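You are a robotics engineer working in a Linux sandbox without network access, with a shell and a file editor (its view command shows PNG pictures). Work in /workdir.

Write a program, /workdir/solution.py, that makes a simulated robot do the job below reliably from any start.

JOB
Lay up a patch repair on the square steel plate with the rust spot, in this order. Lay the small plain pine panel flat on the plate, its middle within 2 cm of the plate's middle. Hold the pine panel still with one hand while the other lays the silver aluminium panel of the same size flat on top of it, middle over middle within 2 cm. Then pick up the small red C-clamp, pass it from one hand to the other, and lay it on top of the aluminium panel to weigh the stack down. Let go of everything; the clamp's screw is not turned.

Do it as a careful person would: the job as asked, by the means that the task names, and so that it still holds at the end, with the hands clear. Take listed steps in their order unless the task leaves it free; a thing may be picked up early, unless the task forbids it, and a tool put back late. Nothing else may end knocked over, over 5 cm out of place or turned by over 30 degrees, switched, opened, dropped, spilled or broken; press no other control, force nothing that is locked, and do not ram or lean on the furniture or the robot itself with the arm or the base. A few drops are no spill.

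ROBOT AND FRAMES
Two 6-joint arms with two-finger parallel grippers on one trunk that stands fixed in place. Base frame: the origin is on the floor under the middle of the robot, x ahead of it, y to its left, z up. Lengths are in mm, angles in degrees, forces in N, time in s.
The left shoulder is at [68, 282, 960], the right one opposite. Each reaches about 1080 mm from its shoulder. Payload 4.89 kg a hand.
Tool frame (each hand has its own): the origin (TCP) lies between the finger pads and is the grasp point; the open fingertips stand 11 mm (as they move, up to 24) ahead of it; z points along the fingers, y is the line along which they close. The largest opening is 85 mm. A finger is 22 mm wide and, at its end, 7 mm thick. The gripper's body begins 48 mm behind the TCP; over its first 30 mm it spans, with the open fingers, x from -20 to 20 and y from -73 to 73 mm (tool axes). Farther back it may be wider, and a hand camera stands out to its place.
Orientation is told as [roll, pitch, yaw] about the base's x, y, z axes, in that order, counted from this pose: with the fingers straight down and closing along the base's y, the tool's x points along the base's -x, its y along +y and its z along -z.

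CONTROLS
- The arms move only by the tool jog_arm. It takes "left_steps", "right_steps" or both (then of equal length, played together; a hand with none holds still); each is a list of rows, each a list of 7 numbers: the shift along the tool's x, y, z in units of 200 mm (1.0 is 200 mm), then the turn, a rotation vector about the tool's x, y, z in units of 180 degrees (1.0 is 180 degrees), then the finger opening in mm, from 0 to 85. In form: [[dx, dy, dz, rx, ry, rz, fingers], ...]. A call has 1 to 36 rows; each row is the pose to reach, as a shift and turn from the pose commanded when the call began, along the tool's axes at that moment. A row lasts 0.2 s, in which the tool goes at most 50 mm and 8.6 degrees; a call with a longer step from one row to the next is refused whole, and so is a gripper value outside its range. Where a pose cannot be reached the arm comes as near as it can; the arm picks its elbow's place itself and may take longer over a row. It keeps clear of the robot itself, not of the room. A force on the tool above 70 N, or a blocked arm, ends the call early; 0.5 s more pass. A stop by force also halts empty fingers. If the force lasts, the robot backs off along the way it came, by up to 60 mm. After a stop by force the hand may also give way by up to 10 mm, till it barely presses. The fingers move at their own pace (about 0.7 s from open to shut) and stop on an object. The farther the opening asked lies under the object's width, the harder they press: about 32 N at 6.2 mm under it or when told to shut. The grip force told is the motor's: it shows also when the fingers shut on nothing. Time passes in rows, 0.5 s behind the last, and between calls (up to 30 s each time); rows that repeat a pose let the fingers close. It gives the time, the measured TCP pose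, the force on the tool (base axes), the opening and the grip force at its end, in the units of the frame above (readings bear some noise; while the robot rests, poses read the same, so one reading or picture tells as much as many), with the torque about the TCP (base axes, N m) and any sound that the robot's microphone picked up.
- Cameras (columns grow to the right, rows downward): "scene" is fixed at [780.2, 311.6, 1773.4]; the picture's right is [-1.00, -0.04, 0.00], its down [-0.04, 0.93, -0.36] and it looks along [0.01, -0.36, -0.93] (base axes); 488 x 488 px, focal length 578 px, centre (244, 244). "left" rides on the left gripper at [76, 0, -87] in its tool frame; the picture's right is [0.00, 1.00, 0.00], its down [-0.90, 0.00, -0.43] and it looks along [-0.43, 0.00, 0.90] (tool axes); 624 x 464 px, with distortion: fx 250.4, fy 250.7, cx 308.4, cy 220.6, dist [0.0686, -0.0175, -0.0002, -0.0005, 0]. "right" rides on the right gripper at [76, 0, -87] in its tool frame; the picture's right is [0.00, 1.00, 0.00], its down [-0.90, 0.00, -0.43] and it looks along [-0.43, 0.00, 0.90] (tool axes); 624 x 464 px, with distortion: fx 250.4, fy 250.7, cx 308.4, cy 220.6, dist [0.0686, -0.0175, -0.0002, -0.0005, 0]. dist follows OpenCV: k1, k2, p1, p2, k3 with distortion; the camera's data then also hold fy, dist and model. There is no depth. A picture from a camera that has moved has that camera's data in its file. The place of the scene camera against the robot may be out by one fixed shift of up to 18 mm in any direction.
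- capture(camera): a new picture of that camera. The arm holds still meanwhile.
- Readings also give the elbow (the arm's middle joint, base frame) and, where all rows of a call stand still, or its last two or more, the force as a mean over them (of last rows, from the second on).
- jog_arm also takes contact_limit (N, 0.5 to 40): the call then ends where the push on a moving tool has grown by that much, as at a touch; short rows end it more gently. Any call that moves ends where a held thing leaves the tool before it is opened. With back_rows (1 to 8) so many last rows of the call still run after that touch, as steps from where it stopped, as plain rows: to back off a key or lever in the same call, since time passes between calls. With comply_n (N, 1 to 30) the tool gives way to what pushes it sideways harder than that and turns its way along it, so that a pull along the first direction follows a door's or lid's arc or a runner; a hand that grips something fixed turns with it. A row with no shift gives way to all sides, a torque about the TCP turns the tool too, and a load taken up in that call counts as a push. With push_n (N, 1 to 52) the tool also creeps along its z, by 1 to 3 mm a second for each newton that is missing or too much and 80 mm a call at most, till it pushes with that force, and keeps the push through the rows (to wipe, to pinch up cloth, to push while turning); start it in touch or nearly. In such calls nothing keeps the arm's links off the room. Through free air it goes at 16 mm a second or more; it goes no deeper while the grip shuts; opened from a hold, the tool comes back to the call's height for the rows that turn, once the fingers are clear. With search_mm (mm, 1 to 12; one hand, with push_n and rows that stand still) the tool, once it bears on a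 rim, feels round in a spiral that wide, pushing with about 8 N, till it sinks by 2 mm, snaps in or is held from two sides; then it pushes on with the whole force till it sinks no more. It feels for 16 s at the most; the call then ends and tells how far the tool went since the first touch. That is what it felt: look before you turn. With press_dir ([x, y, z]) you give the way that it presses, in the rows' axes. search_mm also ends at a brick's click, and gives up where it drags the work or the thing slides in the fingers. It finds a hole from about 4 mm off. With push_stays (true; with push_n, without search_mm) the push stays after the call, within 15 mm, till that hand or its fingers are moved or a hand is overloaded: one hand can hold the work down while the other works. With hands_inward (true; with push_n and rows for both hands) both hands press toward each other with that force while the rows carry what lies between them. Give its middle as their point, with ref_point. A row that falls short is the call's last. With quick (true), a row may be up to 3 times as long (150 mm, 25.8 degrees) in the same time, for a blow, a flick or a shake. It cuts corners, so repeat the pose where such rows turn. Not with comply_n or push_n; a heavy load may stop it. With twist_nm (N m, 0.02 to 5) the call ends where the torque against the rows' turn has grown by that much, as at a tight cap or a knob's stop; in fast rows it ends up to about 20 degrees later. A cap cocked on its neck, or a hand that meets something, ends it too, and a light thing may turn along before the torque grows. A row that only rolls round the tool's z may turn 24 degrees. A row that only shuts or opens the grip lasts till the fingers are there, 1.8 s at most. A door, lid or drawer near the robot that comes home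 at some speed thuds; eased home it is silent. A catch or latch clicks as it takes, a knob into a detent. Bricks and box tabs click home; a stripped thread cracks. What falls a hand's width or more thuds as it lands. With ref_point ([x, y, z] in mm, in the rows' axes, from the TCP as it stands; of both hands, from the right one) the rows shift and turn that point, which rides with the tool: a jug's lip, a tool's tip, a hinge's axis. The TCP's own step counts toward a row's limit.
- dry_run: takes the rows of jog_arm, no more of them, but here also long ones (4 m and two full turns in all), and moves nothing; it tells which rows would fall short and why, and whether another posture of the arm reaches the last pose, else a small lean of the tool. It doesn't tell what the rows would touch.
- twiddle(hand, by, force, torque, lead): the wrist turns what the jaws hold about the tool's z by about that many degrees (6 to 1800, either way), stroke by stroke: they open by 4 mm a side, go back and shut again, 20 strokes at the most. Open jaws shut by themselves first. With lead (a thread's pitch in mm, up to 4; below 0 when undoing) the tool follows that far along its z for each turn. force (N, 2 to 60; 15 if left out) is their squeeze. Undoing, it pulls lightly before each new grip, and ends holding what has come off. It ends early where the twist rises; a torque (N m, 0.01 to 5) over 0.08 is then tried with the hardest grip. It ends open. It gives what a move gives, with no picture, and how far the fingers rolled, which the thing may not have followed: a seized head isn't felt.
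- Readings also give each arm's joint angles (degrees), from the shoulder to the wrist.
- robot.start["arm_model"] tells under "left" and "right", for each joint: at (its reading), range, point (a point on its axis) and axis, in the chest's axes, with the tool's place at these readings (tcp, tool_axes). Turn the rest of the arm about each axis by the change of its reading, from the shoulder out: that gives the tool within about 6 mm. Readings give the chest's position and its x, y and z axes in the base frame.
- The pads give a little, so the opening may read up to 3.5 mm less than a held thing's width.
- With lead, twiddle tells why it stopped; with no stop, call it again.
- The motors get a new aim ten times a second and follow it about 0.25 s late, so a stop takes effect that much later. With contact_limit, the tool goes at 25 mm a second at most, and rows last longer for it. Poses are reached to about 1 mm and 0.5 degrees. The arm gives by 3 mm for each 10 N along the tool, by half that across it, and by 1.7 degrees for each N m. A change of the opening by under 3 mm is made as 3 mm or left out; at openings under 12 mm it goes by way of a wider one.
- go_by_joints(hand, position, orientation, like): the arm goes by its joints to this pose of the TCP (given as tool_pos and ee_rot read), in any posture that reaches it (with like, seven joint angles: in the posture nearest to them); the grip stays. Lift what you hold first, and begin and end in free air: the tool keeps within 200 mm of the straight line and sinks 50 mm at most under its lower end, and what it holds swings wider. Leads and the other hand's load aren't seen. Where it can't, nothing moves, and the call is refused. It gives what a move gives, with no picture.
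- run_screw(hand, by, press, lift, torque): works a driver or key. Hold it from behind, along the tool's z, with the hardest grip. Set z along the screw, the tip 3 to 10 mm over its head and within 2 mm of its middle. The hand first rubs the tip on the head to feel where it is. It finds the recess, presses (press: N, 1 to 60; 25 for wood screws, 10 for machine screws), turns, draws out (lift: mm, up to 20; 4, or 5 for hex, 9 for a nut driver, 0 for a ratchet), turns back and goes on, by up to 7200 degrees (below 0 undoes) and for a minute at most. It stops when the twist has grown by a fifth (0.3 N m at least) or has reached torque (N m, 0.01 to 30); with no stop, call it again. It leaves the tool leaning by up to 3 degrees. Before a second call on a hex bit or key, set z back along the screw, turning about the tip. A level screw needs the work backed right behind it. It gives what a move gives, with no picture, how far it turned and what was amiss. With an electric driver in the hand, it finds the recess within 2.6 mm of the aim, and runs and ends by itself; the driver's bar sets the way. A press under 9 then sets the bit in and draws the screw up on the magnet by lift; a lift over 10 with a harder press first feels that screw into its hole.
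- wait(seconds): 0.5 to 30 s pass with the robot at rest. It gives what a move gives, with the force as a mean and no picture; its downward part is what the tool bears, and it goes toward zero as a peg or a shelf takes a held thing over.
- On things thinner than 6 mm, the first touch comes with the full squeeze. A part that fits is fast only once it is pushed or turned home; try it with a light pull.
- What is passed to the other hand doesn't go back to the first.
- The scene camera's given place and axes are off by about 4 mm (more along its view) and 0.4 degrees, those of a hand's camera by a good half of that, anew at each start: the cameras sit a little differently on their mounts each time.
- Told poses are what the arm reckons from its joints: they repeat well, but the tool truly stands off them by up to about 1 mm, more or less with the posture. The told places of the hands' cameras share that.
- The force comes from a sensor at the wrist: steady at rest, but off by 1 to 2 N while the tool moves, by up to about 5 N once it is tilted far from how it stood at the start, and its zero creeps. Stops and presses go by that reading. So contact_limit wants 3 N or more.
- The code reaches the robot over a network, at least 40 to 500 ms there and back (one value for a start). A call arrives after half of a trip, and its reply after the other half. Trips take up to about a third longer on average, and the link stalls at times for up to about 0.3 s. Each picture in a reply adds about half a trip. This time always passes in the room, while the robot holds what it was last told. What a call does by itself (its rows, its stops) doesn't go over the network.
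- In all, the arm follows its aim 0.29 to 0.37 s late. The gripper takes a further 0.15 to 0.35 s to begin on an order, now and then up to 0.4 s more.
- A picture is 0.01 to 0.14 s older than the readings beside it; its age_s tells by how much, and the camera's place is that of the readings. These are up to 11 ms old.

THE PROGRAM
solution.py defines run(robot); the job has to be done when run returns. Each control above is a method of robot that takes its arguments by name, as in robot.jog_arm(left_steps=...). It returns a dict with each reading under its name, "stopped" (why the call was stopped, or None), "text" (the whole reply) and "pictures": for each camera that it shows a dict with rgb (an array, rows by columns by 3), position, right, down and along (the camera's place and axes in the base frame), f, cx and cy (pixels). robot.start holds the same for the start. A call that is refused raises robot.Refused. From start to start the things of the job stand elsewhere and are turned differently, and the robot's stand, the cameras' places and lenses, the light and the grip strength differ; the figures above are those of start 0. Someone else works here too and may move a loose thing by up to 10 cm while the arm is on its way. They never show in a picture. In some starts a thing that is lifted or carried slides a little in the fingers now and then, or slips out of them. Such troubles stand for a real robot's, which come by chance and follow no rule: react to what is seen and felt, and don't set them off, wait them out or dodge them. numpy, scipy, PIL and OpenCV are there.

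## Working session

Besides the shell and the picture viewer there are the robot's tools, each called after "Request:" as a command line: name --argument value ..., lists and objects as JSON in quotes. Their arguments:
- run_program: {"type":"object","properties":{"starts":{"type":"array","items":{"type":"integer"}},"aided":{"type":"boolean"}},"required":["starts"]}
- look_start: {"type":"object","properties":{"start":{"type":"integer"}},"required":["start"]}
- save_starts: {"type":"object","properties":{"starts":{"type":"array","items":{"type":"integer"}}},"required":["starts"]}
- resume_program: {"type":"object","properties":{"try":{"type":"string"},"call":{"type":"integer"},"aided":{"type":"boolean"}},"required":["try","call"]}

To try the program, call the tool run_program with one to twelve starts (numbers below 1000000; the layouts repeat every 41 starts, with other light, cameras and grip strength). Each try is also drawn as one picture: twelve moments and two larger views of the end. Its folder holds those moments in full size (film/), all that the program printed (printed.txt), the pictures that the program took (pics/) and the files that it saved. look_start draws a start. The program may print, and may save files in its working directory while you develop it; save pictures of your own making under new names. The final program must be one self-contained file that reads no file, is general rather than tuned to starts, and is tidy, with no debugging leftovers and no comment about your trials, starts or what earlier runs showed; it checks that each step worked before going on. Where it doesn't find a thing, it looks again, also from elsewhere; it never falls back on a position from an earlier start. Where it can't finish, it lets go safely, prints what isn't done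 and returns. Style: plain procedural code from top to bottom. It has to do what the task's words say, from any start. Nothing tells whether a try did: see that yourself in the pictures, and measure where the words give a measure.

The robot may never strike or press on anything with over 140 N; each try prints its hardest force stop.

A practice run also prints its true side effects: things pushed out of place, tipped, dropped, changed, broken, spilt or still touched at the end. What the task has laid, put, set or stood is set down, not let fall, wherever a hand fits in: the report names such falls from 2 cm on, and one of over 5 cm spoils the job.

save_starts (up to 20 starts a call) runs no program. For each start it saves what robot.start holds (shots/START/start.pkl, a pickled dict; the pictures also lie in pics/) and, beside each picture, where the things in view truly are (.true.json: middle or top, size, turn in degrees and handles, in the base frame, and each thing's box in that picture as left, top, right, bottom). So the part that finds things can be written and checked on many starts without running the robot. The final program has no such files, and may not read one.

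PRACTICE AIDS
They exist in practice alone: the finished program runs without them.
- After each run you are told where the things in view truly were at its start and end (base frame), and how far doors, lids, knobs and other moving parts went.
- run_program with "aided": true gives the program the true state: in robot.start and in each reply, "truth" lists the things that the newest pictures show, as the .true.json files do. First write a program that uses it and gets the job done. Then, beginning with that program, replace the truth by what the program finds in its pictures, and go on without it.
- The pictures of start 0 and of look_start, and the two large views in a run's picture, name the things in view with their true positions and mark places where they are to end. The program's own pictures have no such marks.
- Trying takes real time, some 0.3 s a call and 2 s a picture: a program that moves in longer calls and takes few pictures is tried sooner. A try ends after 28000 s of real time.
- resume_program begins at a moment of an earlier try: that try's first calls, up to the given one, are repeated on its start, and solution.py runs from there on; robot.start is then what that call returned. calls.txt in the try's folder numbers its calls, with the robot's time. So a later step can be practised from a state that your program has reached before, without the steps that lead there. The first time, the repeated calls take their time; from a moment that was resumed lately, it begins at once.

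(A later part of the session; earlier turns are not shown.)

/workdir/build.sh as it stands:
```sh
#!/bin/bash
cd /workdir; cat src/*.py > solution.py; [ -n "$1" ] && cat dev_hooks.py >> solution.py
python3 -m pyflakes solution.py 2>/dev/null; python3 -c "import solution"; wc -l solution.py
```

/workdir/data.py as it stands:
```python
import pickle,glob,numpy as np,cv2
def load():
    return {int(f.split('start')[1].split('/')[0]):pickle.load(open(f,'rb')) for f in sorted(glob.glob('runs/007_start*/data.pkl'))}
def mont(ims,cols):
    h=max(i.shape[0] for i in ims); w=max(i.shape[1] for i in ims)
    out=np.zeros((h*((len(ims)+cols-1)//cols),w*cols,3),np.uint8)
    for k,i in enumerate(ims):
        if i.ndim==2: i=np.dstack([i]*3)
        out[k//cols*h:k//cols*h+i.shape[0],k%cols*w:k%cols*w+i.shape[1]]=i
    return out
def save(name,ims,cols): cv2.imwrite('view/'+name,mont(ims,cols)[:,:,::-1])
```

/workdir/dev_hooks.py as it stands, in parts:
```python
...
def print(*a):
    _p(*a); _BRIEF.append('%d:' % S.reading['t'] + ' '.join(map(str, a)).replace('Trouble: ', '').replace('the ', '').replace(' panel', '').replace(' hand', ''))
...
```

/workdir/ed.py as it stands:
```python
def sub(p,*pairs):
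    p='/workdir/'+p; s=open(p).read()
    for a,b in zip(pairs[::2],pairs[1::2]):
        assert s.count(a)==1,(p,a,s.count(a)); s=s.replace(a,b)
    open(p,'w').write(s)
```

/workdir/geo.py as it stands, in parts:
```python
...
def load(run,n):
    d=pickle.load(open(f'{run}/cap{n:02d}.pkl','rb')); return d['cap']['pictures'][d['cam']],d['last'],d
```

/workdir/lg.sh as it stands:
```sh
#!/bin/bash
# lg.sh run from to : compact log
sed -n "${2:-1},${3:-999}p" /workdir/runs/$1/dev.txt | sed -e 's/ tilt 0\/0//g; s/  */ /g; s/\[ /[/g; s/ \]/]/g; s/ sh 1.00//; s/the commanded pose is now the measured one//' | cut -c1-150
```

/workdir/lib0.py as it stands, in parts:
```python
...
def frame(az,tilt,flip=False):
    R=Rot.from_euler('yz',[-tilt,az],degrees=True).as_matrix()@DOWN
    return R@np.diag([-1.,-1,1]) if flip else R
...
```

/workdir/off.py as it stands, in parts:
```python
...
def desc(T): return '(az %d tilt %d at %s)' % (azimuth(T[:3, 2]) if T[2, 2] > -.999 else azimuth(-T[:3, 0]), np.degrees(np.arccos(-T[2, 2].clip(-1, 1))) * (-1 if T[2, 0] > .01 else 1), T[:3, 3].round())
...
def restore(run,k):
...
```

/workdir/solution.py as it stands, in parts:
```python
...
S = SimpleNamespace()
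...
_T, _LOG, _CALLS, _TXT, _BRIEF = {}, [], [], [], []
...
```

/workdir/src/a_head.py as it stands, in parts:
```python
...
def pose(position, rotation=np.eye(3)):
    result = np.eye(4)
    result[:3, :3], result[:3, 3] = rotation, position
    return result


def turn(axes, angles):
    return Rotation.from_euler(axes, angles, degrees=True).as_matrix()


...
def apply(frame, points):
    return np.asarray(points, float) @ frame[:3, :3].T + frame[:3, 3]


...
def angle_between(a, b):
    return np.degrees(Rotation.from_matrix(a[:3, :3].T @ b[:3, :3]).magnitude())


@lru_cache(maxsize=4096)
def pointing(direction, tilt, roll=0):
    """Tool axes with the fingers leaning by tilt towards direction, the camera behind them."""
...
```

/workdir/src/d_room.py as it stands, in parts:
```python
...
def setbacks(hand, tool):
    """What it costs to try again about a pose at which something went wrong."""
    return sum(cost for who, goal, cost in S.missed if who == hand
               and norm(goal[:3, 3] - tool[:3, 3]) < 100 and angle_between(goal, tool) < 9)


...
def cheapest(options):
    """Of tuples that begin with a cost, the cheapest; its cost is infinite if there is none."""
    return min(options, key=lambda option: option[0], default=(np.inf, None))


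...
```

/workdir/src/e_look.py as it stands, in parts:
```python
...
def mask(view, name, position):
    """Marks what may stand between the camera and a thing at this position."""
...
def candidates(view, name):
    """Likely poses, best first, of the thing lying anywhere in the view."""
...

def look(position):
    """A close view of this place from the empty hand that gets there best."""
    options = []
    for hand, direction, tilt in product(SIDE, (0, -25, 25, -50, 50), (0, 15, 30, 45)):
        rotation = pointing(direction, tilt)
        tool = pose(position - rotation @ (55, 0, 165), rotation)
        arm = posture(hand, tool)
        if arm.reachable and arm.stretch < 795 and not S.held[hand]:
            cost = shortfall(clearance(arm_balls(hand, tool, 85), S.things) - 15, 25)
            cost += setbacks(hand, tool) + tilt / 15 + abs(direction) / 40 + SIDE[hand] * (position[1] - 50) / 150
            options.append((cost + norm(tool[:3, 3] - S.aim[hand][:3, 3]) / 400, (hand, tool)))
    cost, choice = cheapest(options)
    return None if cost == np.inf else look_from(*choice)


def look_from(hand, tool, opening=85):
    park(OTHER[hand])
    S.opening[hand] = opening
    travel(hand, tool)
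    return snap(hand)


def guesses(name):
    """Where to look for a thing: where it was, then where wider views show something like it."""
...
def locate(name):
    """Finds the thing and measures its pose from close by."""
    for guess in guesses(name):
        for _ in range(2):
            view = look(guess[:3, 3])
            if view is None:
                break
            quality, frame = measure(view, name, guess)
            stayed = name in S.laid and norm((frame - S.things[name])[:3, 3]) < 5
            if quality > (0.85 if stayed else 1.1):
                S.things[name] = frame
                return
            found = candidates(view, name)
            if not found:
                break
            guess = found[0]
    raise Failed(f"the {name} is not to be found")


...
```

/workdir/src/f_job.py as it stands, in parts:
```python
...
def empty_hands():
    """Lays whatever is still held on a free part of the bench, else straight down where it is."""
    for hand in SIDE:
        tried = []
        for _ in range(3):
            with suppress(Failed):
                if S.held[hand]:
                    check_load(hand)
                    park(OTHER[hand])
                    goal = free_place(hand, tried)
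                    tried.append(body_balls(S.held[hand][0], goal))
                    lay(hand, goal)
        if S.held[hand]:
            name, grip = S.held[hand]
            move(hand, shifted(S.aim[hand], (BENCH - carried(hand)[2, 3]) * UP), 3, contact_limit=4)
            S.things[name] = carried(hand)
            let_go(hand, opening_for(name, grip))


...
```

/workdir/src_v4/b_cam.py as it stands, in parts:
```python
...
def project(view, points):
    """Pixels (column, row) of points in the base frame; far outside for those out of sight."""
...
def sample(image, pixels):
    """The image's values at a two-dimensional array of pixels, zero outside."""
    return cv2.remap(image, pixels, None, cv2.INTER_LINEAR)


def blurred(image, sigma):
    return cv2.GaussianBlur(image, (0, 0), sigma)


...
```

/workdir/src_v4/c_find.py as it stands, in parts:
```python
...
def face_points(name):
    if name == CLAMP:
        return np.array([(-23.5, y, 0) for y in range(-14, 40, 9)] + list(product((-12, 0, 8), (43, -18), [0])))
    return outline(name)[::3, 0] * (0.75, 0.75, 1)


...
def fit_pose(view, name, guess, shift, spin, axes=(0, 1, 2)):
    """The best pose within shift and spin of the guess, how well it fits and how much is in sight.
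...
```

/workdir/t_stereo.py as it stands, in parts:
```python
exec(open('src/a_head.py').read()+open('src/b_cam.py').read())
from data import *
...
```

Request:
resume_program --try "025_start204" --call 49 --aided true

```text
start 204: the program ran to its end; ended at 454 s after 161 calls; force stops 0; side effects: none; picture: runs/026_start204/film.png
truly, at the start (base frame, mm): pine cleat middle [790.0, -67.0, 820.0], turned 0.0 degrees; hitch plate middle [1029.0, -44.0, 816.0], turned -179.0 degrees; aluminium spacer middle [856.0, -361.0, 820.0], turned 0.0 degrees; C-clamp middle [703.0, 25.0, 818.0], turned -70.0 degrees; pipe coupling middle [775.0, 330.0, 832.0], turned -107.0 degrees; screw assortment box middle [905.0, 124.0, 855.0], turned 8.0 degrees; terminal board middle [980.0, -220.0, 824.0], turned -90.0 degrees; drill battery A middle [975.0, -520.0, 838.0], turned -90.0 degrees; soldering iron middle [1095.0, -366.0, 860.0], turned -90.0 degrees; soldering station switch middle [1060.0, -234.0, 853.0], turned to -0.0 degrees (shut 0.0, open 50.0)
truly, at the end (base frame, mm): pine cleat middle [1037.0, -63.0, 832.0], turned 76.0 degrees; hitch plate middle [1029.0, -44.0, 816.0], turned -179.0 degrees; aluminium spacer middle [856.0, -361.0, 820.0], turned 0.0 degrees; C-clamp middle [703.0, 25.0, 818.0], turned -70.0 degrees; pipe coupling middle [775.0, 330.0, 832.0], turned -107.0 degrees; shade cloth roll middle [885.0, 580.0, 1023.0], turned 5.0 degrees
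truly, parts that move: soldering station switch turns from 0 (shut) to 50 (open) degrees: -0 at the start, -0 to -0 on the way, -0 at the end; grinding wheel turns from 0 (shut) to 360 (open) degrees: 0 at the start, 0 to 0 on the way, 0 at the end; cell tester probe turns from 0 (shut) to 90 (open) degrees: 0.1 at the start, 0.1 to 0.1 on the way, 0.1 at the end
176:steel plate is not to be found. 211:steel plate is not to be found. 256:steel plate is not to be found. 302:steel plate is not to be found. 355:steel plate is not to be found. 402:steel plate is not to be found. 449:steel plate is not to be found. 454:Not done: pine isn't laid. 454:Not done: aluminium isn't laid. 454:Not done: clamp isn't laid. | cpu 84 pics 69
```

```bash
cd /workdir && cat > dev_seed.py <<'E'

_cs = colour_share
def colour_share(view, name, frame):
    if name == PLATE and PLATE not in S.things:
        S.things[PLATE] = frame
        try: return _cs(view, name, frame) * (norm(frame[:2, 3] - _T[PLATE]['centre'][:2]) < 30 if PLATE in _T else 0)
        finally: del S.things[PLATE]
    return _cs(view, name, frame)
E
./build.sh dev && cat dev_seed.py >> solution.py && python -c "import solution" && grep -n "def slide_nearer" -A28 src/f_job.py | head -40
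```

```text
1487 solution.py
153:def slide_nearer(name, hands):
154-    """Presses shut fingers on a thing that can't be gripped where it lies, and slides it a little."""
155-    frame, (middle, size), options = S.things[name], PARTS[name][0], []
156-    slide = max((35 * heading(angle) for angle in range(90, 271, 30)),
157-                key=lambda slide: min(room_around(name, shifted(frame, slide)), 45) - slide[0] / 4)
158-    along = np.array(size) * (np.array(size) == max(size))
159-    for hand, place, direction, tilt in product(hands, (-0.25, 0.25), range(-60, 61, 20), (10, 30, 50)):
160-        rotation = pointing(direction, tilt)
161-        spot = apply(frame, middle + place * along + size[2] / 2 * UP)
162-        tool = pose(spot - rotation @ (11, 0, tip_length(0)), rotation)
163-        cost = sum(strain(hand, at, 0, S.things, [name]) for at in (tool, shifted(tool, slide)))
164-        options.append((cost - (spot - frame[:3, 3]) @ slide / 200, (hand, tool)))
165-    cost, choice = cheapest(options)
166-    if cost == np.inf:
167-        raise Failed(f"the {name} is out of reach")
168-    hand, tool = choice
169-    park(OTHER[hand])
170-    S.opening[hand] = 0
171-    travel(hand, hover(tool))
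172-    sighted(hand, snap(hand), name, frame)
173-    press_down(hand, tool, slide)
174-    back_out(hand)
175-    S.things[name] = shifted(S.things.pop(name), 0.7 * slide)
176-    S.put_aside.remove(name)
177-
178-
179-def put_aside(name):
180-    """Lays a thing that is in the way, or can't be taken as it has to be, where it has more room."""
181-    places = (0,) if name == CLAMP else (0, -18, 18, -36, 36)
```

Request:
resume_program --try "025_start204" --call 49 --aided true

```text
start 204: the program ran to its end; ended at 449 s after 151 calls; force stops 0; side effects: none; picture: runs/027_start204/film.png
truly, at the start (base frame, mm): pine cleat middle [790.0, -67.0, 820.0], turned 0.0 degrees; hitch plate middle [1029.0, -44.0, 816.0], turned -179.0 degrees; aluminium spacer middle [856.0, -361.0, 820.0], turned 0.0 degrees; C-clamp middle [703.0, 25.0, 818.0], turned -70.0 degrees; pipe coupling middle [775.0, 330.0, 832.0], turned -107.0 degrees; screw assortment box middle [905.0, 124.0, 855.0], turned 8.0 degrees; terminal board middle [980.0, -220.0, 824.0], turned -90.0 degrees; drill battery A middle [975.0, -520.0, 838.0], turned -90.0 degrees; soldering iron middle [1095.0, -366.0, 860.0], turned -90.0 degrees; soldering station switch middle [1060.0, -234.0, 853.0], turned to -0.0 degrees (shut 0.0, open 50.0)
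truly, at the end (base frame, mm): pine cleat middle [1017.0, -42.0, 832.0], turned 32.0 degrees; hitch plate middle [1029.0, -44.0, 816.0], turned -179.0 degrees; aluminium spacer middle [1023.0, -54.0, 852.0], turned 32.0 degrees; C-clamp middle [1028.0, -48.0, 870.0], turned 121.0 degrees; pipe coupling middle [775.0, 330.0, 832.0], turned -107.0 degrees; shade cloth roll middle [885.0, 580.0, 1023.0], turned 5.0 degrees
truly, parts that move: soldering station switch turns from 0 (shut) to 50 (open) degrees: -0 at the start, -0 to -0 on the way, -0 at the end; grinding wheel turns from 0 (shut) to 360 (open) degrees: 0 at the start, 0 to 0 on the way, 0 at the end; cell tester probe turns from 0 (shut) to 90 (open) degrees: 0.1 at the start, 0.1 to 0.1 on the way, 0.1 at the end
271:aside pine  271:slide pine  [1039.  -62.  832.] 76 444:The stack is laid up. | cpu 92 pics 52
```

```bash
cd /workdir && grep -n "slide" -B3 -A14 runs/027_start204/dev.txt | sed -e 's/ tilt 0\/0//g; s/  */ /g' | cut -c1-150; grep -c candidates runs/027_start204/dev.txt; ls runs/027_start204/film
```

```text
34- #26 right measure pine q 1.17 moved 0.5 err [2. 0.5 0. ] yaw -0.4
35-plan_pine cost inf 0s
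36-aside pine 
37:slide pine [1039. -62. 832.] 76
38- #27 right fit12 pine fit 0.64 sh 1.00 moved 0.0/0.0 err [2. 0.5 0. ] yaw -0.4 
39- in right (az 20 tilt 50 at [1034. -45. 871.]) off [ 0.3 0.5 -1. ] t 280 call 62
40- #28 right measure steel q 1.16 moved 0.1 err [1.6 0.9 0. ] yaw 0.1
41- #29 right measure pine q 1.47 moved 16.6 err [0.9 1.5 0. ] yaw -0.1
42-plan_pine cost 44.0 3s
43- #30 right fit12 pine fit 0.63 sh 1.00 moved 2.4/0.4 err [-0.7 -0.3 0. ] yaw -0.4 
44- in right (az 75 tilt -49 at [989. -94. 845.]) off [ 0.2 -0.2 0.2] t 304 call 73
45- #31 right fit6 pine fit 0.71 sh 0.97 moved 1.6/0.0 err [-0.5 0.4 -1.6] yaw -0.4 
46- closed right pine 56.0 25.6 [-2.5 1. 1. ]
47- #32 right SEAT pine fit 0.68 sh 0.80 moved 0.4/0.0 err [-0.1 -0.4 -1.9] yaw 0.1 | before 0.71 err [-0.1 -0.4 -1.5] yaw 0.1
48- #32 right fit12 steel fit 0.65 sh 0.62 moved 3.0/0.6 err [-1.1 -0.3 0. ] yaw -0.5 
49- #33 right SEAT pine fit 0.68 sh 0.80 moved 0.5/0.0 err [-0.3 0. -1.8] yaw -0.4 | before 0.71 err [-0.3 0. -1.3] yaw -0.4
50- release right (az 29 tilt -49 at [993. -59. 846.]) [ 0.4 -0. 0.4] [-4.2 1.3 0.9] other [-0.1 0.3 0.1] call 82
51- #34 right measure steel q 1.32 moved 1.5 err [0.4 1.1 0. ] yaw -0.8
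18
00_104s.png
01_120s.png
02_150s.png
03_170s.png
04_186s.png
05_213s.png
06_260s.png
07_291s.png
08_326s.png
09_362s.png
10_424s.png
11_449s.png
```

View /workdir/runs/027_start204/film.png

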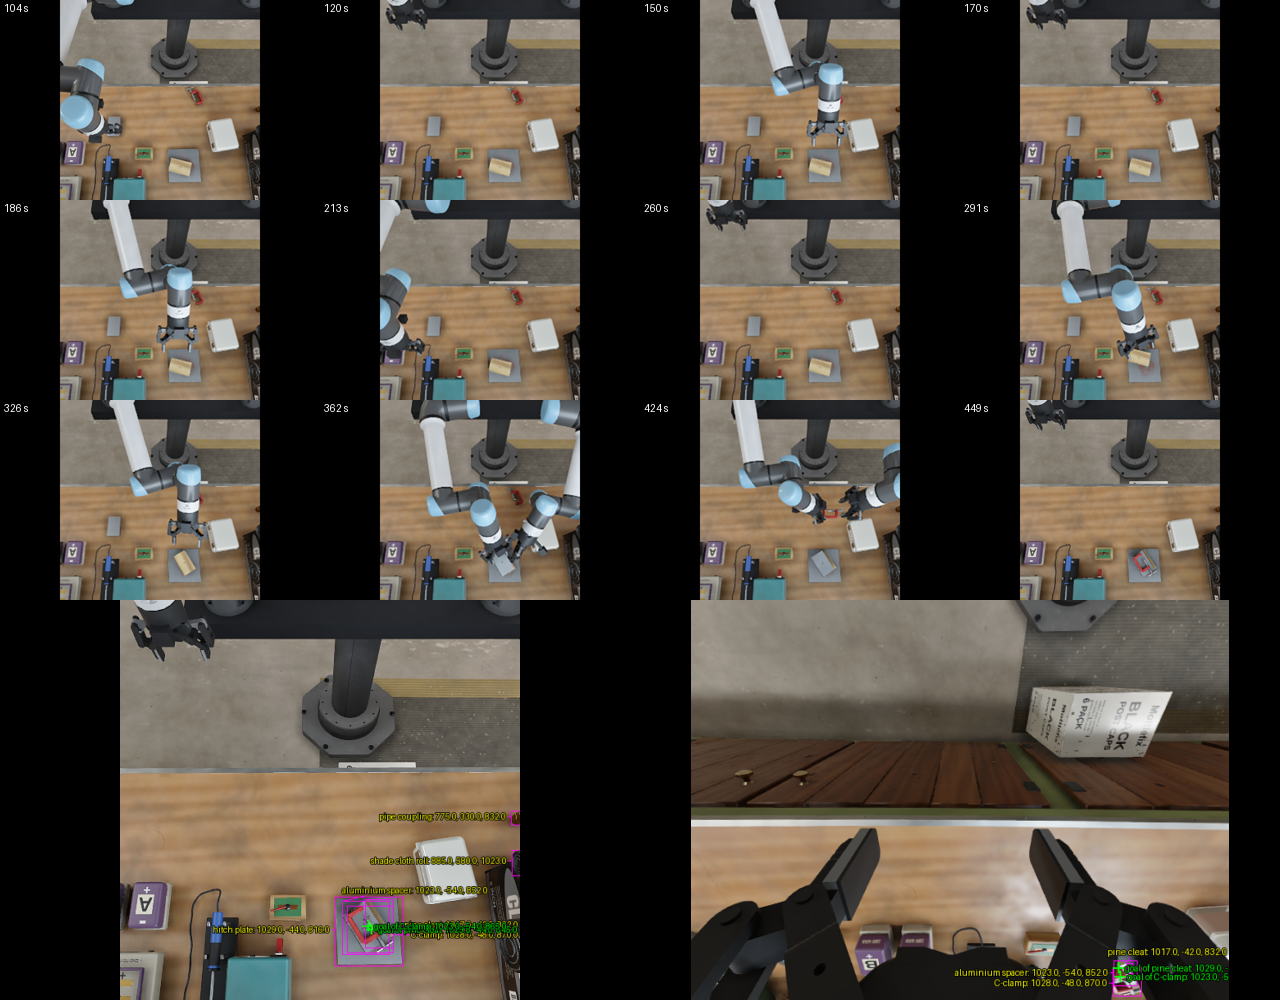

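```bash
cd /workdir && ./lg.sh 027_start204 1 34
```

```text
mount [-0.8 1.9 3.2]
mount [1.5 1. 1.2]
 #8 scene candidates steel 1 1.0s err [1.9 -8.2 0.] yaw -0.7
 #8 scene candidates pine 5 3.9s err [1.4 -8. 0.] yaw 1.0
 #8 scene candidates alumi 4 4.5s err [-2.3 -10.3 0.] yaw -1.7
 #8 scene candidates clamp 2 4.5s err [-0.1 -5.9 0.] yaw -0.6
 #9 right measure steel q 1.33 moved 9.2 err [1.6 1. 0.] yaw -0.5
 #10 right measure clamp q 1.53 moved 5.9 err [1.3 -0.2 0.] yaw -0.6
 #11 right measure alumi q 1.61 moved 11.6 err [1.6 0.6 0.] yaw -0.1
 #12 right measure pine q 1.03 moved 8.4 err [2.2 0.4 0.] yaw -0.3
 #12 right candidates pine 3 4.6s err [163.2 -431.8 -12.] yaw 58.0
 #13 scene candidates pine 5 4.0s err [1.4 -8. 0.] yaw 1.1
 #14 right measure pine q 1.05 moved 8.3 err [2. 0.2 0.] yaw -0.5
 #14 right candidates pine 3 4.8s err [162.7 -433.5 -12.] yaw 57.0
 #15 right measure pine q 0.77 moved 29.1 err [3. 0.7 0.] yaw -89.9
 #15 right candidates pine 4 4.0s err [-44. -215.3 -12.] yaw -70.2
 #16 right measure pine q 0.63 moved 16.9 err [-47. -198.7 -12.] yaw -73.6
 #16 right candidates pine 5 4.1s err [186.2 -352.9 -12.] yaw -75.7
 #17 right candidates pine 5 4.1s err [22.8 -421.2 -12.] yaw 56.5
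 #18 right measure pine q 0.56 moved 7.9 err [30.7 -421.8 -12.] yaw 54.9
 #18 right candidates pine 3 4.1s err [158.9 -484.9 -12.] yaw -77.4
 #19 right measure pine q 0.65 moved 26.6 err [-43.4 -333.5 -12.] yaw -83.4
 #19 right candidates pine 3 4.5s err [-32.2 -38.6 0.] yaw -82.2
 #20 right measure pine q 0.58 moved 20.4 err [-41.5 -20.4 0.] yaw -76.7
 #20 right candidates pine 4 4.3s err [1.4 0.6 0.] yaw -0.1
 #21 right candidates pine 7 3.9s err [111.3 -366.3 -12.] yaw -75.7
 #22 right measure pine q 0.82 moved 5.4 err [116.5 -367.7 -12.] yaw -76.0
 #22 right candidates pine 4 3.9s err [115.8 -368. -12.] yaw -72.5
 #23 right measure pine q 0.82 moved 0.4 err [116.3 -368. -12.] yaw -72.5
 #23 right candidates pine 4 4.0s err [24.6 -496.8 -12.] yaw 14.6
 #24 left candidates pine 4 4.2s err [5.3 -108.8 -12.] yaw -57.7
 #25 right measure pine q 0.49 moved 19.3 err [8.7 -127.8 -12.] yaw -56.4
 #25 right candidates pine 1 4.6s err [1.8 1. 0.] yaw -0.4
 #26 right measure pine q 1.17 moved 0.5 err [2. 0.5 0.] yaw -0.4
```

```bash
cd /workdir && python - <<'E'
from off import *
ims=[]
for k in (12,26,29):
    e,v=restore('027_start204',k)
    t=e['truth'][PINE]; F=pose(t['centre'],turn('z',t['yaw']))
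    mask(v,PINE,F[:3,3]); G,fit,share=fit_pose(v,PINE,F,4,3)
    px=project(v,apply(G,[face_points(PINE)])); c=sample(blurred(v.colours,1.5),px)[0]
    print(k,desc(e['tools']['right']),'fit %.2f share %.2f colour %.2f'%(fit,share,colour_share(v,PINE,G)),np.round(np.median(c,axis=0),3).tolist())
    ims.append(v.rgb)
save('a.png',ims,3)
E
```

```text
12 (az 0 tilt 44 at [961. -72. 986.]) fit 0.63 share 1.00 colour 0.20 [1.8650000095367432, 0.04899999871850014, 0.017000000923871994]
26 (az 0 tilt 45 at [961. -62. 988.]) fit 0.64 share 1.00 colour 0.23 [1.8860000371932983, 0.050999999046325684, 0.01600000075995922]
29 (az 24 tilt 29 at [ 984.  -77. 1003.]) fit 0.66 share 1.00 colour 0.35 [1.8890000581741333, 0.08299999684095383, 0.035999998450279236]
```

View /workdir/view/a.png

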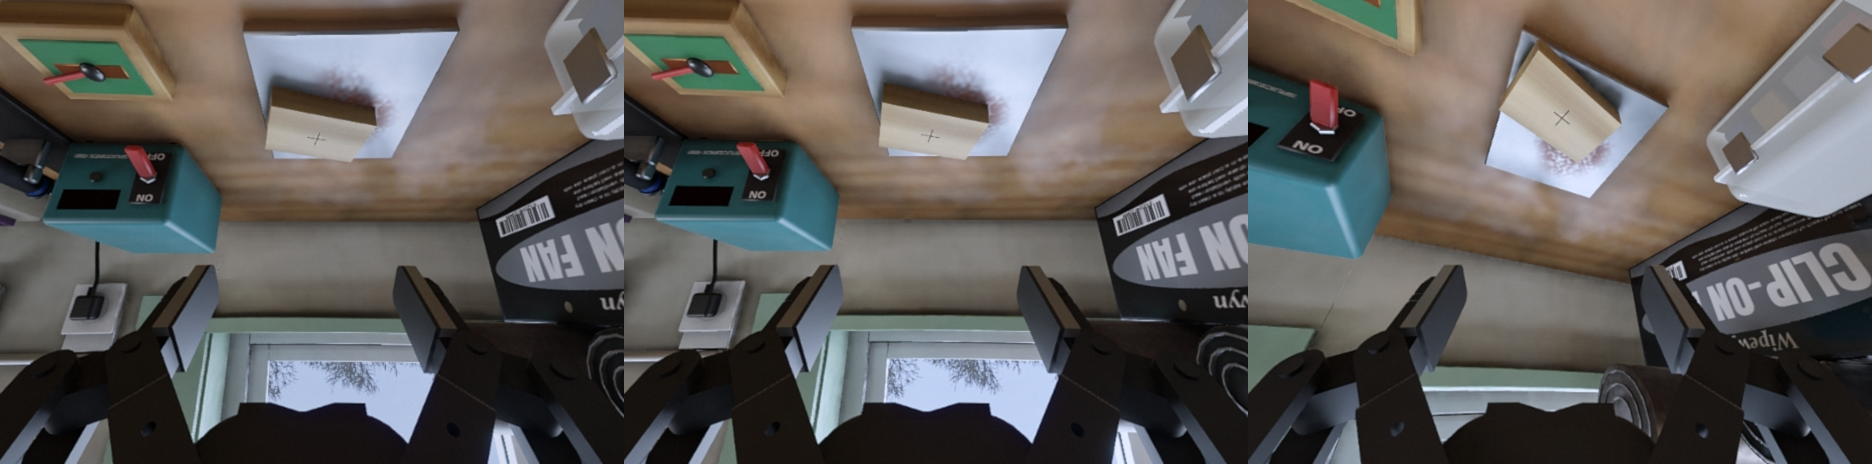

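```bash
cd /workdir && python - <<'E'
from ed import sub
sub('src/e_look.py',
'''def look(position):
    """A close view of this place from the empty hand that gets there best."""''',
'''def look(position, tried):
    """A close view of this place from the empty hand that gets there best, from a pose not tried."""''',
'''            options.append((cost + norm(tool[:3, 3] - S.aim[hand][:3, 3]) / 400, (hand, tool)))
    cost, choice = cheapest(options)
    return None if cost == np.inf else look_from(*choice)
''','''            cost += 4 * sum(about_same(tool, other) for other in tried)
            options.append((cost + norm(tool[:3, 3] - S.aim[hand][:3, 3]) / 400, (hand, tool)))
    cost, choice = cheapest(options)
    if cost == np.inf:
        return None
    tried.append(choice[1])
    return look_from(*choice)
''',
'''    for guess in guesses(name):
        for _ in range(2):
            view = look(guess[:3, 3])
''','''    tried = []
    for guess in guesses(name):
        for _ in range(3):
            view = look(guess[:3, 3], tried)
''',
'''            found = candidates(view, name)
            if not found:''','''            found = [frame] if quality > 0.95 else candidates(view, name)
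            if not found:''')
sub('src/d_room.py',
'''    return sum(cost for who, goal, cost in S.missed if who == hand
               and norm(goal[:3, 3] - tool[:3, 3]) < 100 and angle_between(goal, tool) < 9)
''','''    return sum(cost for who, goal, cost in S.missed if who == hand and about_same(goal, tool))
''')
sub('src/a_head.py','''@lru_cache(maxsize=4096)
def pointing''','''def about_same(a, b):
    return norm(a[:3, 3] - b[:3, 3]) < 100 and angle_between(a, b) < 9


@lru_cache(maxsize=4096)
def pointing''')
E
./build.sh dev
```

```text
1495 solution.py
```

Request:
run_program --starts '[204,185,196,220,205,206,207,208,209,211,212,213]' --aided true

```text
start 204: the program ran to its end; ended at 247 s after 128 calls; force stops 0; side effects: none; picture: runs/028_start204/film.png
truly, at the start (base frame, mm): pine cleat middle [790.0, -67.0, 820.0], turned 0.0 degrees; hitch plate middle [1029.0, -44.0, 816.0], turned -179.0 degrees; aluminium spacer middle [856.0, -361.0, 820.0], turned 0.0 degrees; C-clamp middle [703.0, 25.0, 818.0], turned -70.0 degrees; pipe coupling middle [775.0, 330.0, 832.0], turned -107.0 degrees; screw assortment box middle [905.0, 124.0, 855.0], turned 8.0 degrees; terminal board middle [980.0, -220.0, 824.0], turned -90.0 degrees; drill battery A middle [975.0, -520.0, 838.0], turned -90.0 degrees; soldering iron middle [1095.0, -366.0, 860.0], turned -90.0 degrees; soldering station switch middle [1060.0, -234.0, 853.0], turned to -0.0 degrees (shut 0.0, open 50.0)
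truly, at the end (base frame, mm): pine cleat middle [1017.0, -40.0, 832.0], turned 53.0 degrees; hitch plate middle [1029.0, -44.0, 816.0], turned -179.0 degrees; aluminium spacer middle [1028.0, -49.0, 852.0], turned 53.0 degrees; C-clamp middle [1030.0, -43.0, 870.0], turned 142.0 degrees; pipe coupling middle [775.0, 330.0, 832.0], turned -107.0 degrees; shade cloth roll middle [885.0, 580.0, 1023.0], turned 5.0 degrees
truly, parts that move: soldering station switch turns from 0 (shut) to 50 (open) degrees: -0 at the start, -0 to -0 on the way, -0 at the end; grinding wheel turns from 0 (shut) to 360 (open) degrees: 0 at the start, 0 to 0 on the way, 0 at the end
77:pine slipped out of right. 242:The stack is laid up. | cpu 34 pics 41

start 185: the program ran to its end; ended at 242 s after 111 calls; force stops 0; side effects: none; picture: runs/028_start185/film.png
truly, at the start (base frame, mm): pine cleat middle [697.0, -247.0, 820.0], turned 0.0 degrees; hitch plate middle [1004.0, 11.0, 816.0], turned 110.0 degrees; aluminium spacer middle [772.0, -419.0, 820.0], turned 0.0 degrees; C-clamp middle [804.0, 3.0, 818.0], turned -71.0 degrees; drill battery A middle [975.0, -470.0, 838.0], turned -90.0 degrees; pipe coupling middle [775.0, 380.0, 832.0], turned -107.0 degrees; screw assortment box middle [905.0, 174.0, 855.0], turned 8.0 degrees; drill battery B middle [975.0, -565.0, 838.0], turned -90.0 degrees
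truly, at the end (base frame, mm): pine cleat middle [994.0, 13.0, 832.0], turned -129.0 degrees; hitch plate middle [1004.0, 11.0, 816.0], turned 110.0 degrees; aluminium spacer middle [1005.0, 2.0, 852.0], turned 51.0 degrees; C-clamp middle [1007.0, 9.0, 870.0], turned 140.0 degrees; pipe coupling middle [775.0, 380.0, 832.0], turned -107.0 degrees; shade cloth roll middle [885.0, 630.0, 1023.0], turned 5.0 degrees
truly, parts that move: grinding wheel turns from 0 (shut) to 360 (open) degrees: 0 at the start, 0 to 0 on the way, 0 at the end; soldering station switch turns from 0 (shut) to 50 (open) degrees: -0 at the start, -0 to -0 on the way, -0 at the end
236:The stack is laid up. | cpu 33 pics 35

start 196: the program ran to its end; ended at 261 s after 128 calls; force stops 0; side effects: none; picture: runs/028_start196/film.png
truly, at the start (base frame, mm): pine cleat middle [733.0, -236.0, 820.0], turned 0.0 degrees; hitch plate middle [1007.0, -47.0, 816.0], turned -164.0 degrees; aluminium spacer middle [769.0, -95.0, 820.0], turned 0.0 degrees; C-clamp middle [820.0, 116.0, 818.0], turned 153.0 degrees; pipe coupling middle [825.0, 330.0, 832.0], turned -107.0 degrees; screw assortment box middle [955.0, 124.0, 855.0], turned 8.0 degrees
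truly, at the end (base frame, mm): pine cleat middle [1005.0, -46.0, 832.0], turned 62.0 degrees; hitch plate middle [1007.0, -47.0, 816.0], turned -164.0 degrees; aluminium spacer middle [1017.0, -53.0, 852.0], turned 62.0 degrees; C-clamp middle [1024.0, -47.0, 870.0], turned -29.0 degrees
truly, parts that move: grinding wheel turns from 0 (shut) to 360 (open) degrees: 0 at the start, 0 to 0 on the way, 0 at the end; soldering station switch turns from 0 (shut) to 50 (open) degrees: -0 at the start, -0 to -0 on the way, -0 at the end
255:The stack is laid up. | cpu 36 pics 37

start 220: the program ran to its end; ended at 236 s after 113 calls; force stops 0; side effects: none; picture: runs/028_start220/film.png
truly, at the start (base frame, mm): pine cleat middle [674.0, -36.0, 820.0], turned 0.0 degrees; hitch plate middle [1014.0, -71.0, 816.0], turned 115.0 degrees; aluminium spacer middle [714.0, -317.0, 820.0], turned 0.0 degrees; C-clamp middle [849.0, -20.0, 818.0], turned -156.0 degrees; pipe coupling middle [775.0, 330.0, 832.0], turned -107.0 degrees; screw assortment box middle [905.0, 124.0, 855.0], turned 8.0 degrees
truly, at the end (base frame, mm): pine cleat middle [1014.0, -71.0, 832.0], turned 42.0 degrees; hitch plate middle [1014.0, -71.0, 816.0], turned 115.0 degrees; aluminium spacer middle [1027.0, -83.0, 852.0], turned 42.0 degrees; C-clamp middle [1028.0, -78.0, 870.0], turned 132.0 degrees; shade cloth roll middle [885.0, 580.0, 1023.0], turned 5.0 degrees
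truly, parts that move: grinding wheel turns from 0 (shut) to 360 (open) degrees: 0 at the start, 0 to 0 on the way, 0 at the end; soldering station switch turns from 0 (shut) to 50 (open) degrees: -0 at the start, -0 to -0 on the way, -0 at the end
230:The stack is laid up. | cpu 32 pics 35

start 205: the program ran to its end; ended at 271 s after 122 calls; force stops 0; side effects: none; picture: runs/028_start205/film.png
truly, at the start (base frame, mm): pine cleat middle [790.0, -144.0, 820.0], turned 0.0 degrees; hitch plate middle [833.0, -11.0, 816.0], turned 166.0 degrees; aluminium spacer middle [1055.0, -77.0, 820.0], turned 0.0 degrees; C-clamp middle [802.0, 182.0, 818.0], turned 62.0 degrees; pipe coupling middle [875.0, 380.0, 832.0], turned -107.0 degrees
truly, at the end (base frame, mm): pine cleat middle [831.0, -10.0, 832.0], turned -109.0 degrees; hitch plate middle [833.0, -11.0, 816.0], turned 166.0 degrees; aluminium spacer middle [826.0, -22.0, 852.0], turned 70.0 degrees; C-clamp middle [829.0, -26.0, 870.0], turned -20.0 degrees
truly, parts that move: soldering station switch turns from 0 (shut) to 50 (open) degrees: -0 at the start, -0 to -0 on the way, -0 at the end; grinding wheel turns from 0 (shut) to 360 (open) degrees: 0 at the start, 0 to 0 on the way, 0 at the end
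265:The stack is laid up. | cpu 31 pics 40

start 206: the program ran to its end; ended at 312 s after 131 calls; force stops 0; side effects: none; picture: runs/028_start206/film.png
truly, at the start (base frame, mm): pine cleat middle [826.0, -146.0, 820.0], turned 0.0 degrees; hitch plate middle [831.0, 3.0, 816.0], turned 58.0 degrees; aluminium spacer middle [929.0, -263.0, 820.0], turned 0.0 degrees; C-clamp middle [798.0, 263.0, 818.0], turned -161.0 degrees; pipe coupling middle [825.0, 380.0, 832.0], turned -107.0 degrees; screw assortment box middle [955.0, 174.0, 855.0], turned 8.0 degrees; shade cloth roll middle [935.0, 630.0, 1023.0], turned 5.0 degrees
truly, at the end (base frame, mm): pine cleat middle [832.0, 3.0, 832.0], turned 100.0 degrees; hitch plate middle [831.0, 3.0, 816.0], turned 58.0 degrees; aluminium spacer middle [835.0, -11.0, 852.0], turned 100.0 degrees; C-clamp middle [831.0, -8.0, 870.0], turned -170.0 degrees; pipe coupling middle [825.0, 380.0, 832.0], turned -107.0 degrees
truly, parts that move: soldering station switch turns from 0 (shut) to 50 (open) degrees: -0 at the start, -0 to -0 on the way, -0 at the end; grinding wheel turns from 0 (shut) to 360 (open) degrees: 0 at the start, 0 to 0 on the way, 0 at the end; grey stone grinder switch turns from 0 (shut) to 50 (open) degrees: -0 at the start, -0 to -0 on the way, -0 at the end
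93:pine moved as came. 305:The stack is laid up. | cpu 34 pics 43

start 207: the program ran to its end; ended at 286 s after 156 calls; force stops 0; side effects: none; picture: runs/028_start207/film.png
truly, at the start (base frame, mm): pine cleat middle [808.0, -355.0, 820.0], turned 0.0 degrees; hitch plate middle [847.0, -11.0, 816.0], turned -147.0 degrees; aluminium spacer middle [861.0, -153.0, 820.0], turned 0.0 degrees; C-clamp middle [744.0, 254.0, 818.0], turned 4.0 degrees; pipe coupling middle [825.0, 380.0, 832.0], turned -107.0 degrees; screw assortment box middle [955.0, 174.0, 855.0], turned 8.0 degrees; drill battery A middle [1025.0, -470.0, 838.0], turned -90.0 degrees; drill battery B middle [1025.0, -565.0, 838.0], turned -90.0 degrees
truly, at the end (base frame, mm): pine cleat middle [845.0, -11.0, 832.0], turned -79.0 degrees; hitch plate middle [847.0, -11.0, 816.0], turned -147.0 degrees; aluminium spacer middle [849.0, -24.0, 852.0], turned 101.0 degrees; C-clamp middle [846.0, -21.0, 870.0], turned -169.0 degrees; pipe coupling middle [825.0, 380.0, 832.0], turned -107.0 degrees
truly, parts that move: soldering station switch turns from 0 (shut) to 50 (open) degrees: -0 at the start, -0 to -0 on the way, -0 at the end; grinding wheel turns from 0 (shut) to 360 (open) degrees: 0 at the start, 0 to 0 on the way, 0 at the end
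79:pine slipped out of right. 148:aluminium slipped out of right. 281:The stack is laid up. | cpu 36 pics 49

start 208: the program ran to its end; ended at 206 s after 110 calls; force stops 0; side effects: none; picture: runs/028_start208/film.png
truly, at the start (base frame, mm): pine cleat middle [780.0, -230.0, 820.0], turned 0.0 degrees; hitch plate middle [882.0, -80.0, 816.0], turned -167.0 degrees; aluminium spacer middle [745.0, -339.0, 820.0], turned 0.0 degrees; C-clamp middle [734.0, 43.0, 818.0], turned -16.0 degrees; screw assortment box middle [955.0, 174.0, 855.0], turned 8.0 degrees; pipe coupling middle [825.0, 380.0, 832.0], turned -107.0 degrees
truly, at the end (base frame, mm): pine cleat middle [881.0, -80.0, 832.0], turned -89.0 degrees; hitch plate middle [882.0, -80.0, 816.0], turned -167.0 degrees; aluminium spacer middle [883.0, -92.0, 852.0], turned 90.0 degrees; C-clamp middle [880.0, -88.0, 870.0], turned 179.0 degrees; pipe coupling middle [825.0, 380.0, 832.0], turned -107.0 degrees
truly, parts that move: soldering station switch turns from 0 (shut) to 50 (open) degrees: -0 at the start, -0 to -0 on the way, -0 at the end
201:The stack is laid up. | cpu 28 pics 36

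start 209: the program ran to its end; ended at 256 s after 133 calls; force stops 0; side effects: none; picture: runs/028_start209/film.png
truly, at the start (base frame, mm): pine cleat middle [799.0, -295.0, 820.0], turned 0.0 degrees; hitch plate middle [795.0, -57.0, 816.0], turned -82.0 degrees; aluminium spacer middle [913.0, -272.0, 820.0], turned 0.0 degrees; C-clamp middle [772.0, 257.0, 818.0], turned 104.0 degrees; pipe coupling middle [825.0, 380.0, 832.0], turned -107.0 degrees; screw assortment box middle [955.0, 174.0, 855.0], turned 8.0 degrees
truly, at the end (base frame, mm): pine cleat middle [795.0, -57.0, 832.0], turned -180.0 degrees; hitch plate middle [795.0, -57.0, 816.0], turned -82.0 degrees; aluminium spacer middle [809.0, -55.0, 852.0], turned -180.0 degrees; C-clamp middle [805.0, -59.0, 870.0], turned -90.0 degrees; pipe coupling middle [825.0, 380.0, 832.0], turned -107.0 degrees
truly, parts that move: soldering station switch turns from 0 (shut) to 50 (open) degrees: -0 at the start, -0 to -0 on the way, -0 at the end; grinding wheel turns from 0 (shut) to 360 (open) degrees: 0 at the start, 0 to 0 on the way, 0 at the end; oil cupboard door turns from 0 (shut) to 110 (open) degrees: 0 at the start, 0 to 0 on the way, 0 at the end
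71:pine moved as came. 252:The stack is laid up. | cpu 35 pics 43

start 211: the program ran to its end; ended at 416 s after 189 calls; force stops 0; side effects: none; picture: runs/028_start211/film.png
truly, at the start (base frame, mm): pine cleat middle [848.0, -391.0, 820.0], turned 0.0 degrees; hitch plate middle [731.0, 0.0, 816.0], turned -92.0 degrees; aluminium spacer middle [684.0, -142.0, 820.0], turned 0.0 degrees; C-clamp middle [674.0, 316.0, 818.0], turned 29.0 degrees; pipe coupling middle [775.0, 330.0, 832.0], turned -107.0 degrees; screw assortment box middle [905.0, 124.0, 855.0], turned 8.0 degrees; shade cloth roll middle [885.0, 580.0, 1023.0], turned 5.0 degrees; drill battery A middle [975.0, -520.0, 838.0], turned -90.0 degrees; drill battery B middle [975.0, -615.0, 838.0], turned -90.0 degrees; soldering iron middle [1095.0, -366.0, 860.0], turned -90.0 degrees; terminal board middle [980.0, -220.0, 824.0], turned -90.0 degrees; quench tray middle [775.0, 635.0, 832.0], turned 8.0 degrees
truly, at the end (base frame, mm): pine cleat middle [731.0, 0.0, 832.0], turned 0.0 degrees; hitch plate middle [731.0, 0.0, 816.0], turned -92.0 degrees; aluminium spacer middle [746.0, 0.0, 852.0], turned 0.0 degrees; C-clamp middle [751.0, 3.0, 870.0], turned 90.0 degrees; pipe coupling middle [775.0, 330.0, 832.0], turned -107.0 degrees; quench tray middle [775.0, 635.0, 832.0], turned 8.0 degrees; shade cloth roll middle [885.0, 580.0, 1023.0], turned 5.0 degrees
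truly, parts that move: grinding wheel turns from 0 (shut) to 360 (open) degrees: 0 at the start, 0 to 0 on the way, 0 at the end; soldering station switch turns from 0 (shut) to 50 (open) degrees: -0 at the start, -0 to -0 on the way, -0 at the end; grey stone grinder switch turns from 0 (shut) to 50 (open) degrees: -0 at the start, -0 to -0 on the way, -0 at the end; wooden turn button turns from 0 (shut) to 90 (open) degrees: 0 at the start, 0 to 0 on the way, 0 at the end; oil cupboard door turns from 0 (shut) to 110 (open) degrees: 0 at the start, 0 to 0 on the way, 0 at the end
90:pine slipped out of right. 198:aluminium slipped out of right. 248:aluminium slipped out of right. 411:The stack is laid up. | cpu 43 pics 57

start 212: the program ran to its end; ended at 222 s after 113 calls; force stops 0; side effects: none; picture: runs/028_start212/film.png
truly, at the start (base frame, mm): pine cleat middle [766.0, -169.0, 820.0], turned 0.0 degrees; hitch plate middle [787.0, 29.0, 816.0], turned 110.0 degrees; aluminium spacer middle [826.0, -387.0, 820.0], turned 0.0 degrees; C-clamp middle [806.0, 264.0, 818.0], turned 0.0 degrees; screw assortment box middle [955.0, 224.0, 855.0], turned 8.0 degrees; pipe coupling middle [825.0, 430.0, 832.0], turned -107.0 degrees
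truly, at the end (base frame, mm): pine cleat middle [788.0, 28.0, 832.0], turned 1.0 degrees; hitch plate middle [787.0, 29.0, 816.0], turned 110.0 degrees; aluminium spacer middle [801.0, 28.0, 852.0], turned -180.0 degrees; C-clamp middle [804.0, 32.0, 870.0], turned 89.0 degrees; pipe coupling middle [825.0, 430.0, 832.0], turned -107.0 degrees
truly, parts that move: soldering station switch turns from 0 (shut) to 50 (open) degrees: -0 at the start, -0 to -0 on the way, -0 at the end; grinding wheel turns from 0 (shut) to 360 (open) degrees: 0 at the start, 0 to 0 on the way, 0 at the end
216:The stack is laid up. | cpu 29 pics 36

start 213: the program ran to its end; ended at 377 s after 193 calls; force stops 0; side effects: none; picture: runs/028_start213/film.png
truly, at the start (base frame, mm): pine cleat middle [954.0, -336.0, 820.0], turned 0.0 degrees; hitch plate middle [829.0, -10.0, 816.0], turned -37.0 degrees; aluminium spacer middle [787.0, -293.0, 820.0], turned 0.0 degrees; C-clamp middle [792.0, 293.0, 818.0], turned 3.0 degrees; pipe coupling middle [875.0, 380.0, 832.0], turned -107.0 degrees; screw assortment box middle [1005.0, 174.0, 855.0], turned 8.0 degrees
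truly, at the end (base frame, mm): pine cleat middle [829.0, -11.0, 832.0], turned 80.0 degrees; hitch plate middle [829.0, -10.0, 816.0], turned -37.0 degrees; aluminium spacer middle [827.0, -22.0, 852.0], turned 79.0 degrees; C-clamp middle [824.0, -18.0, 870.0], turned 169.0 degrees
truly, parts that move: soldering station switch turns from 0 (shut) to 50 (open) degrees: -0 at the start, -0 to -0 on the way, -0 at the end; grinding wheel turns from 0 (shut) to 360 (open) degrees: 0 at the start, 0 to 0 on the way, 0 at the end; grey stone grinder switch turns from 0 (shut) to 50 (open) degrees: -0 at the start, -0 to -0 on the way, -0 at the end
82:pine slipped out of right. 154:something was in right's way. 197:aluminium slipped out of right. 233:aluminium slipped out of right. 372:The stack is laid up. | cpu 46 pics 61
```

```bash
cd /workdir && ./lg.sh 028_start220 19 34; cat > t_off.py <<'E'
from off import *
for f in sorted(sum([glob.glob(f'runs/{p}*/log.pkl') for p in sys.argv[1:]],[])):
    log=pickle.load(open(f,'rb'))['log']
    ks=[k for k,e in enumerate(log) if len(e['laid'])==2]
    if not ks: continue
    k=ks[0]; e=log[k]; T={}
    for q in log[k:k+3]: T={**q['truth'],**T}
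    if PINE not in T or ALU not in T: continue
    P=e['things'][PINE]; plan=(inv(P)@e['things'][ALU])[:2,3]; true=((np.array(T[ALU]['centre'])-T[PINE]['centre'])@P[:3,:3])[:2]
    pe=((P[:3,3]-T[PINE]['centre'])@P[:3,:3])[:2]; ae=((e['things'][ALU][:3,3]-T[ALU]['centre'])@P[:3,:3])[:2]
    print(f[5:-8],'plan',plan,'true',true,'%.1f'%norm(true),'pine err',pe,'alu err',ae)
E
python t_off.py 024 025 028
```

```text
 release right (az 40 tilt -39 at [1012. -76. 847.]) [-0.2 -0.1 -0.1] [1. -1.1 0.8] other [0.2 -0.6 0.8] call 44
 #17 right measure steel q 1.35 moved 2.6 err [-0.2 -1.2 0.] yaw 0.3
 #18 right measure pine q 1.37 moved 1.5 err [-0.6 -0.9 0.] yaw -0.4
 #19 right fit12 alumi fit 0.58 moved 0.7/0.0 err [-0.3 -0.2 0.] yaw 0.2 
 in right (az 0 tilt 40 at [697. -317. 834.]) off [0.1 -0.4 0.1] t 119 call 55
 #20 right fit6 alumi fit 0.58 sh 0.81 moved 2.0/0.0 err [1.8 0.5 -1.1] yaw 0.2 
 closed right alumi 55.9 37.5 [1.5 -1. 0.4]
 #21 left fit12 pine fit 0.62 sh 0.81 moved 2.6/0.2 err [1.4 0.8 0.] yaw -0.3 
 in left (az -29 tilt 46 at [1010. -26. 869.]) off [1. 0.5 0.1] t 136 call 63
 pressed [1.2 0.6 -1.8] dF 10.0
 #22 right SEAT alumi fit 0.62 sh 0.68 moved 0.4/0.0 err [0.7 1.2 -0.5] yaw -0.4 | before 0.66 err [0.7 1.2 -0.8] yaw -0.4
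 #23 right SEAT alumi fit 0.63 sh 0.69 moved 0.5/0.0 err [0.2 1.8 -0.7] yaw -0.4 | before 0.67 err [0.2 1.8 -1.2] yaw -0.4
 release right (az 40 tilt 39 at [1014. -96. 866.]) [-0.3 -0.9 -0.1] [1.5 -0.7 -0.7] other [-0.6 -0.2 9.6] call 71
 #24 right measure steel q 1.31 moved 0.2 err [-0.4 -1.4 0.] yaw 0.1
 #25 right measure alumi q 1.16 moved 0.9 err [0.1 -0.3 0.] yaw 0.0
plan_clamp cost 1.3 0s
024_start128 plan [  0.  -13.3] true [ -0.6 -13.4] 13.5 pine err [-1.  -5.2] alu err [-0.4 -5. ]
024_start141 plan [  0.  -12.7] true [ -1.1 -12.2] 12.2 pine err [ 0.  -1.2] alu err [ 1.2 -1.8]
024_start149 plan [  0.  -12.7] true [  1.6 -12.9] 13.0 pine err [ 1.7 -2.2] alu err [ 0.1 -2. ]
024_start151 plan [13.  0.] true [12. -1.] 12.0 pine err [-0.4 -0.6] alu err [0.6 0.3]
024_start155 plan [ -0.  -13.3] true [  1.6 -15.1] 15.2 pine err [ 1.6 -3.7] alu err [-0.1 -1.8]
025_start169 plan [ -0.  -14.9] true [  2.1 -15.1] 15.3 pine err [ 2.4 -5.3] alu err [ 0.3 -5.1]
025_start175 plan [  0.  -15.5] true [ -1.  -15.6] 15.7 pine err [ 1.  -3.2] alu err [ 1.9 -3.1]
025_start179 plan [  0.  -15.5] true [ -0.3 -13.9] 13.9 pine err [-0.1 -1.2] alu err [ 0.3 -2.8]
025_start181 plan [ -0.  -15.5] true [  1.1 -14.1] 14.1 pine err [-0.4 -2.9] alu err [-1.6 -4.3]
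025_start189 plan [ -0.  -14.8] true [  2.1 -15.1] 15.3 pine err [ 2.  -2.1] alu err [-0.1 -1.8]
025_start196 plan [  0.  -15.5] true [ 27.6 -14.2] 31.1 pine err [ 0.4 -0. ] alu err [-27.3  -1.3]
025_start198 plan [  0.  -13.3] true [  1.6 -12.9] 13.0 pine err [ 1.6 -1.5] alu err [ 0.  -1.9]
025_start201 plan [ -0.  -13.8] true [ -1.  -14.4] 14.4 pine err [-0.7 -2.5] alu err [ 0.3 -2. ]
028_start185 plan [  0.  -14.8] true [ -1.6 -15.5] 15.6 pine err [-0.8 -1.6] alu err [ 0.8 -0.9]
028_start196 plan [  0.  -15.5] true [  0.2 -12.5] 12.5 pine err [-0.6  0.4] alu err [-0.8 -2.5]
028_start204 plan [ -0.  -14.8] true [  0.  -14.2] 14.2 pine err [ 0.8 -4.3] alu err [ 0.7 -4.9]
028_start205 plan [13. -0.] true [13.  -0.6] 13.0 pine err [-0.2 -0.7] alu err [-0.1 -0. ]
028_start206 plan [13.  0.] true [14.3  0.4] 14.3 pine err [ 1.2 -0.2] alu err [-0.1 -0.6]
028_start207 plan [13.  0.] true [13.5  1.5] 13.6 pine err [0.1 0.9] alu err [-0.4 -0.6]
028_start208 plan [13.  0.] true [12.  2.] 12.2 pine err [-0.9  0.7] alu err [ 0.1 -1.2]
028_start209 plan [13.  0.] true [14.  2.] 14.1 pine err [0.2 0.1] alu err [-0.8 -1.9]
028_start211 plan [13.  0.] true [15.  0.] 15.0 pine err [ 0.9 -0.1] alu err [-1.1 -0.2]
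028_start212 plan [13.  0.] true [13. -0.] 13.0 pine err [-0.3  0.2] alu err [-0.3  0.2]
028_start213 plan [13.  0.] true [11.2  0.1] 11.2 pine err [-0.8 -0.7] alu err [ 1.  -0.8]
028_start220 plan [ -0.  -15.5] true [  2.  -17.6] 17.7 pine err [ 2.1 -3.2] alu err [ 0.1 -1.1]
```

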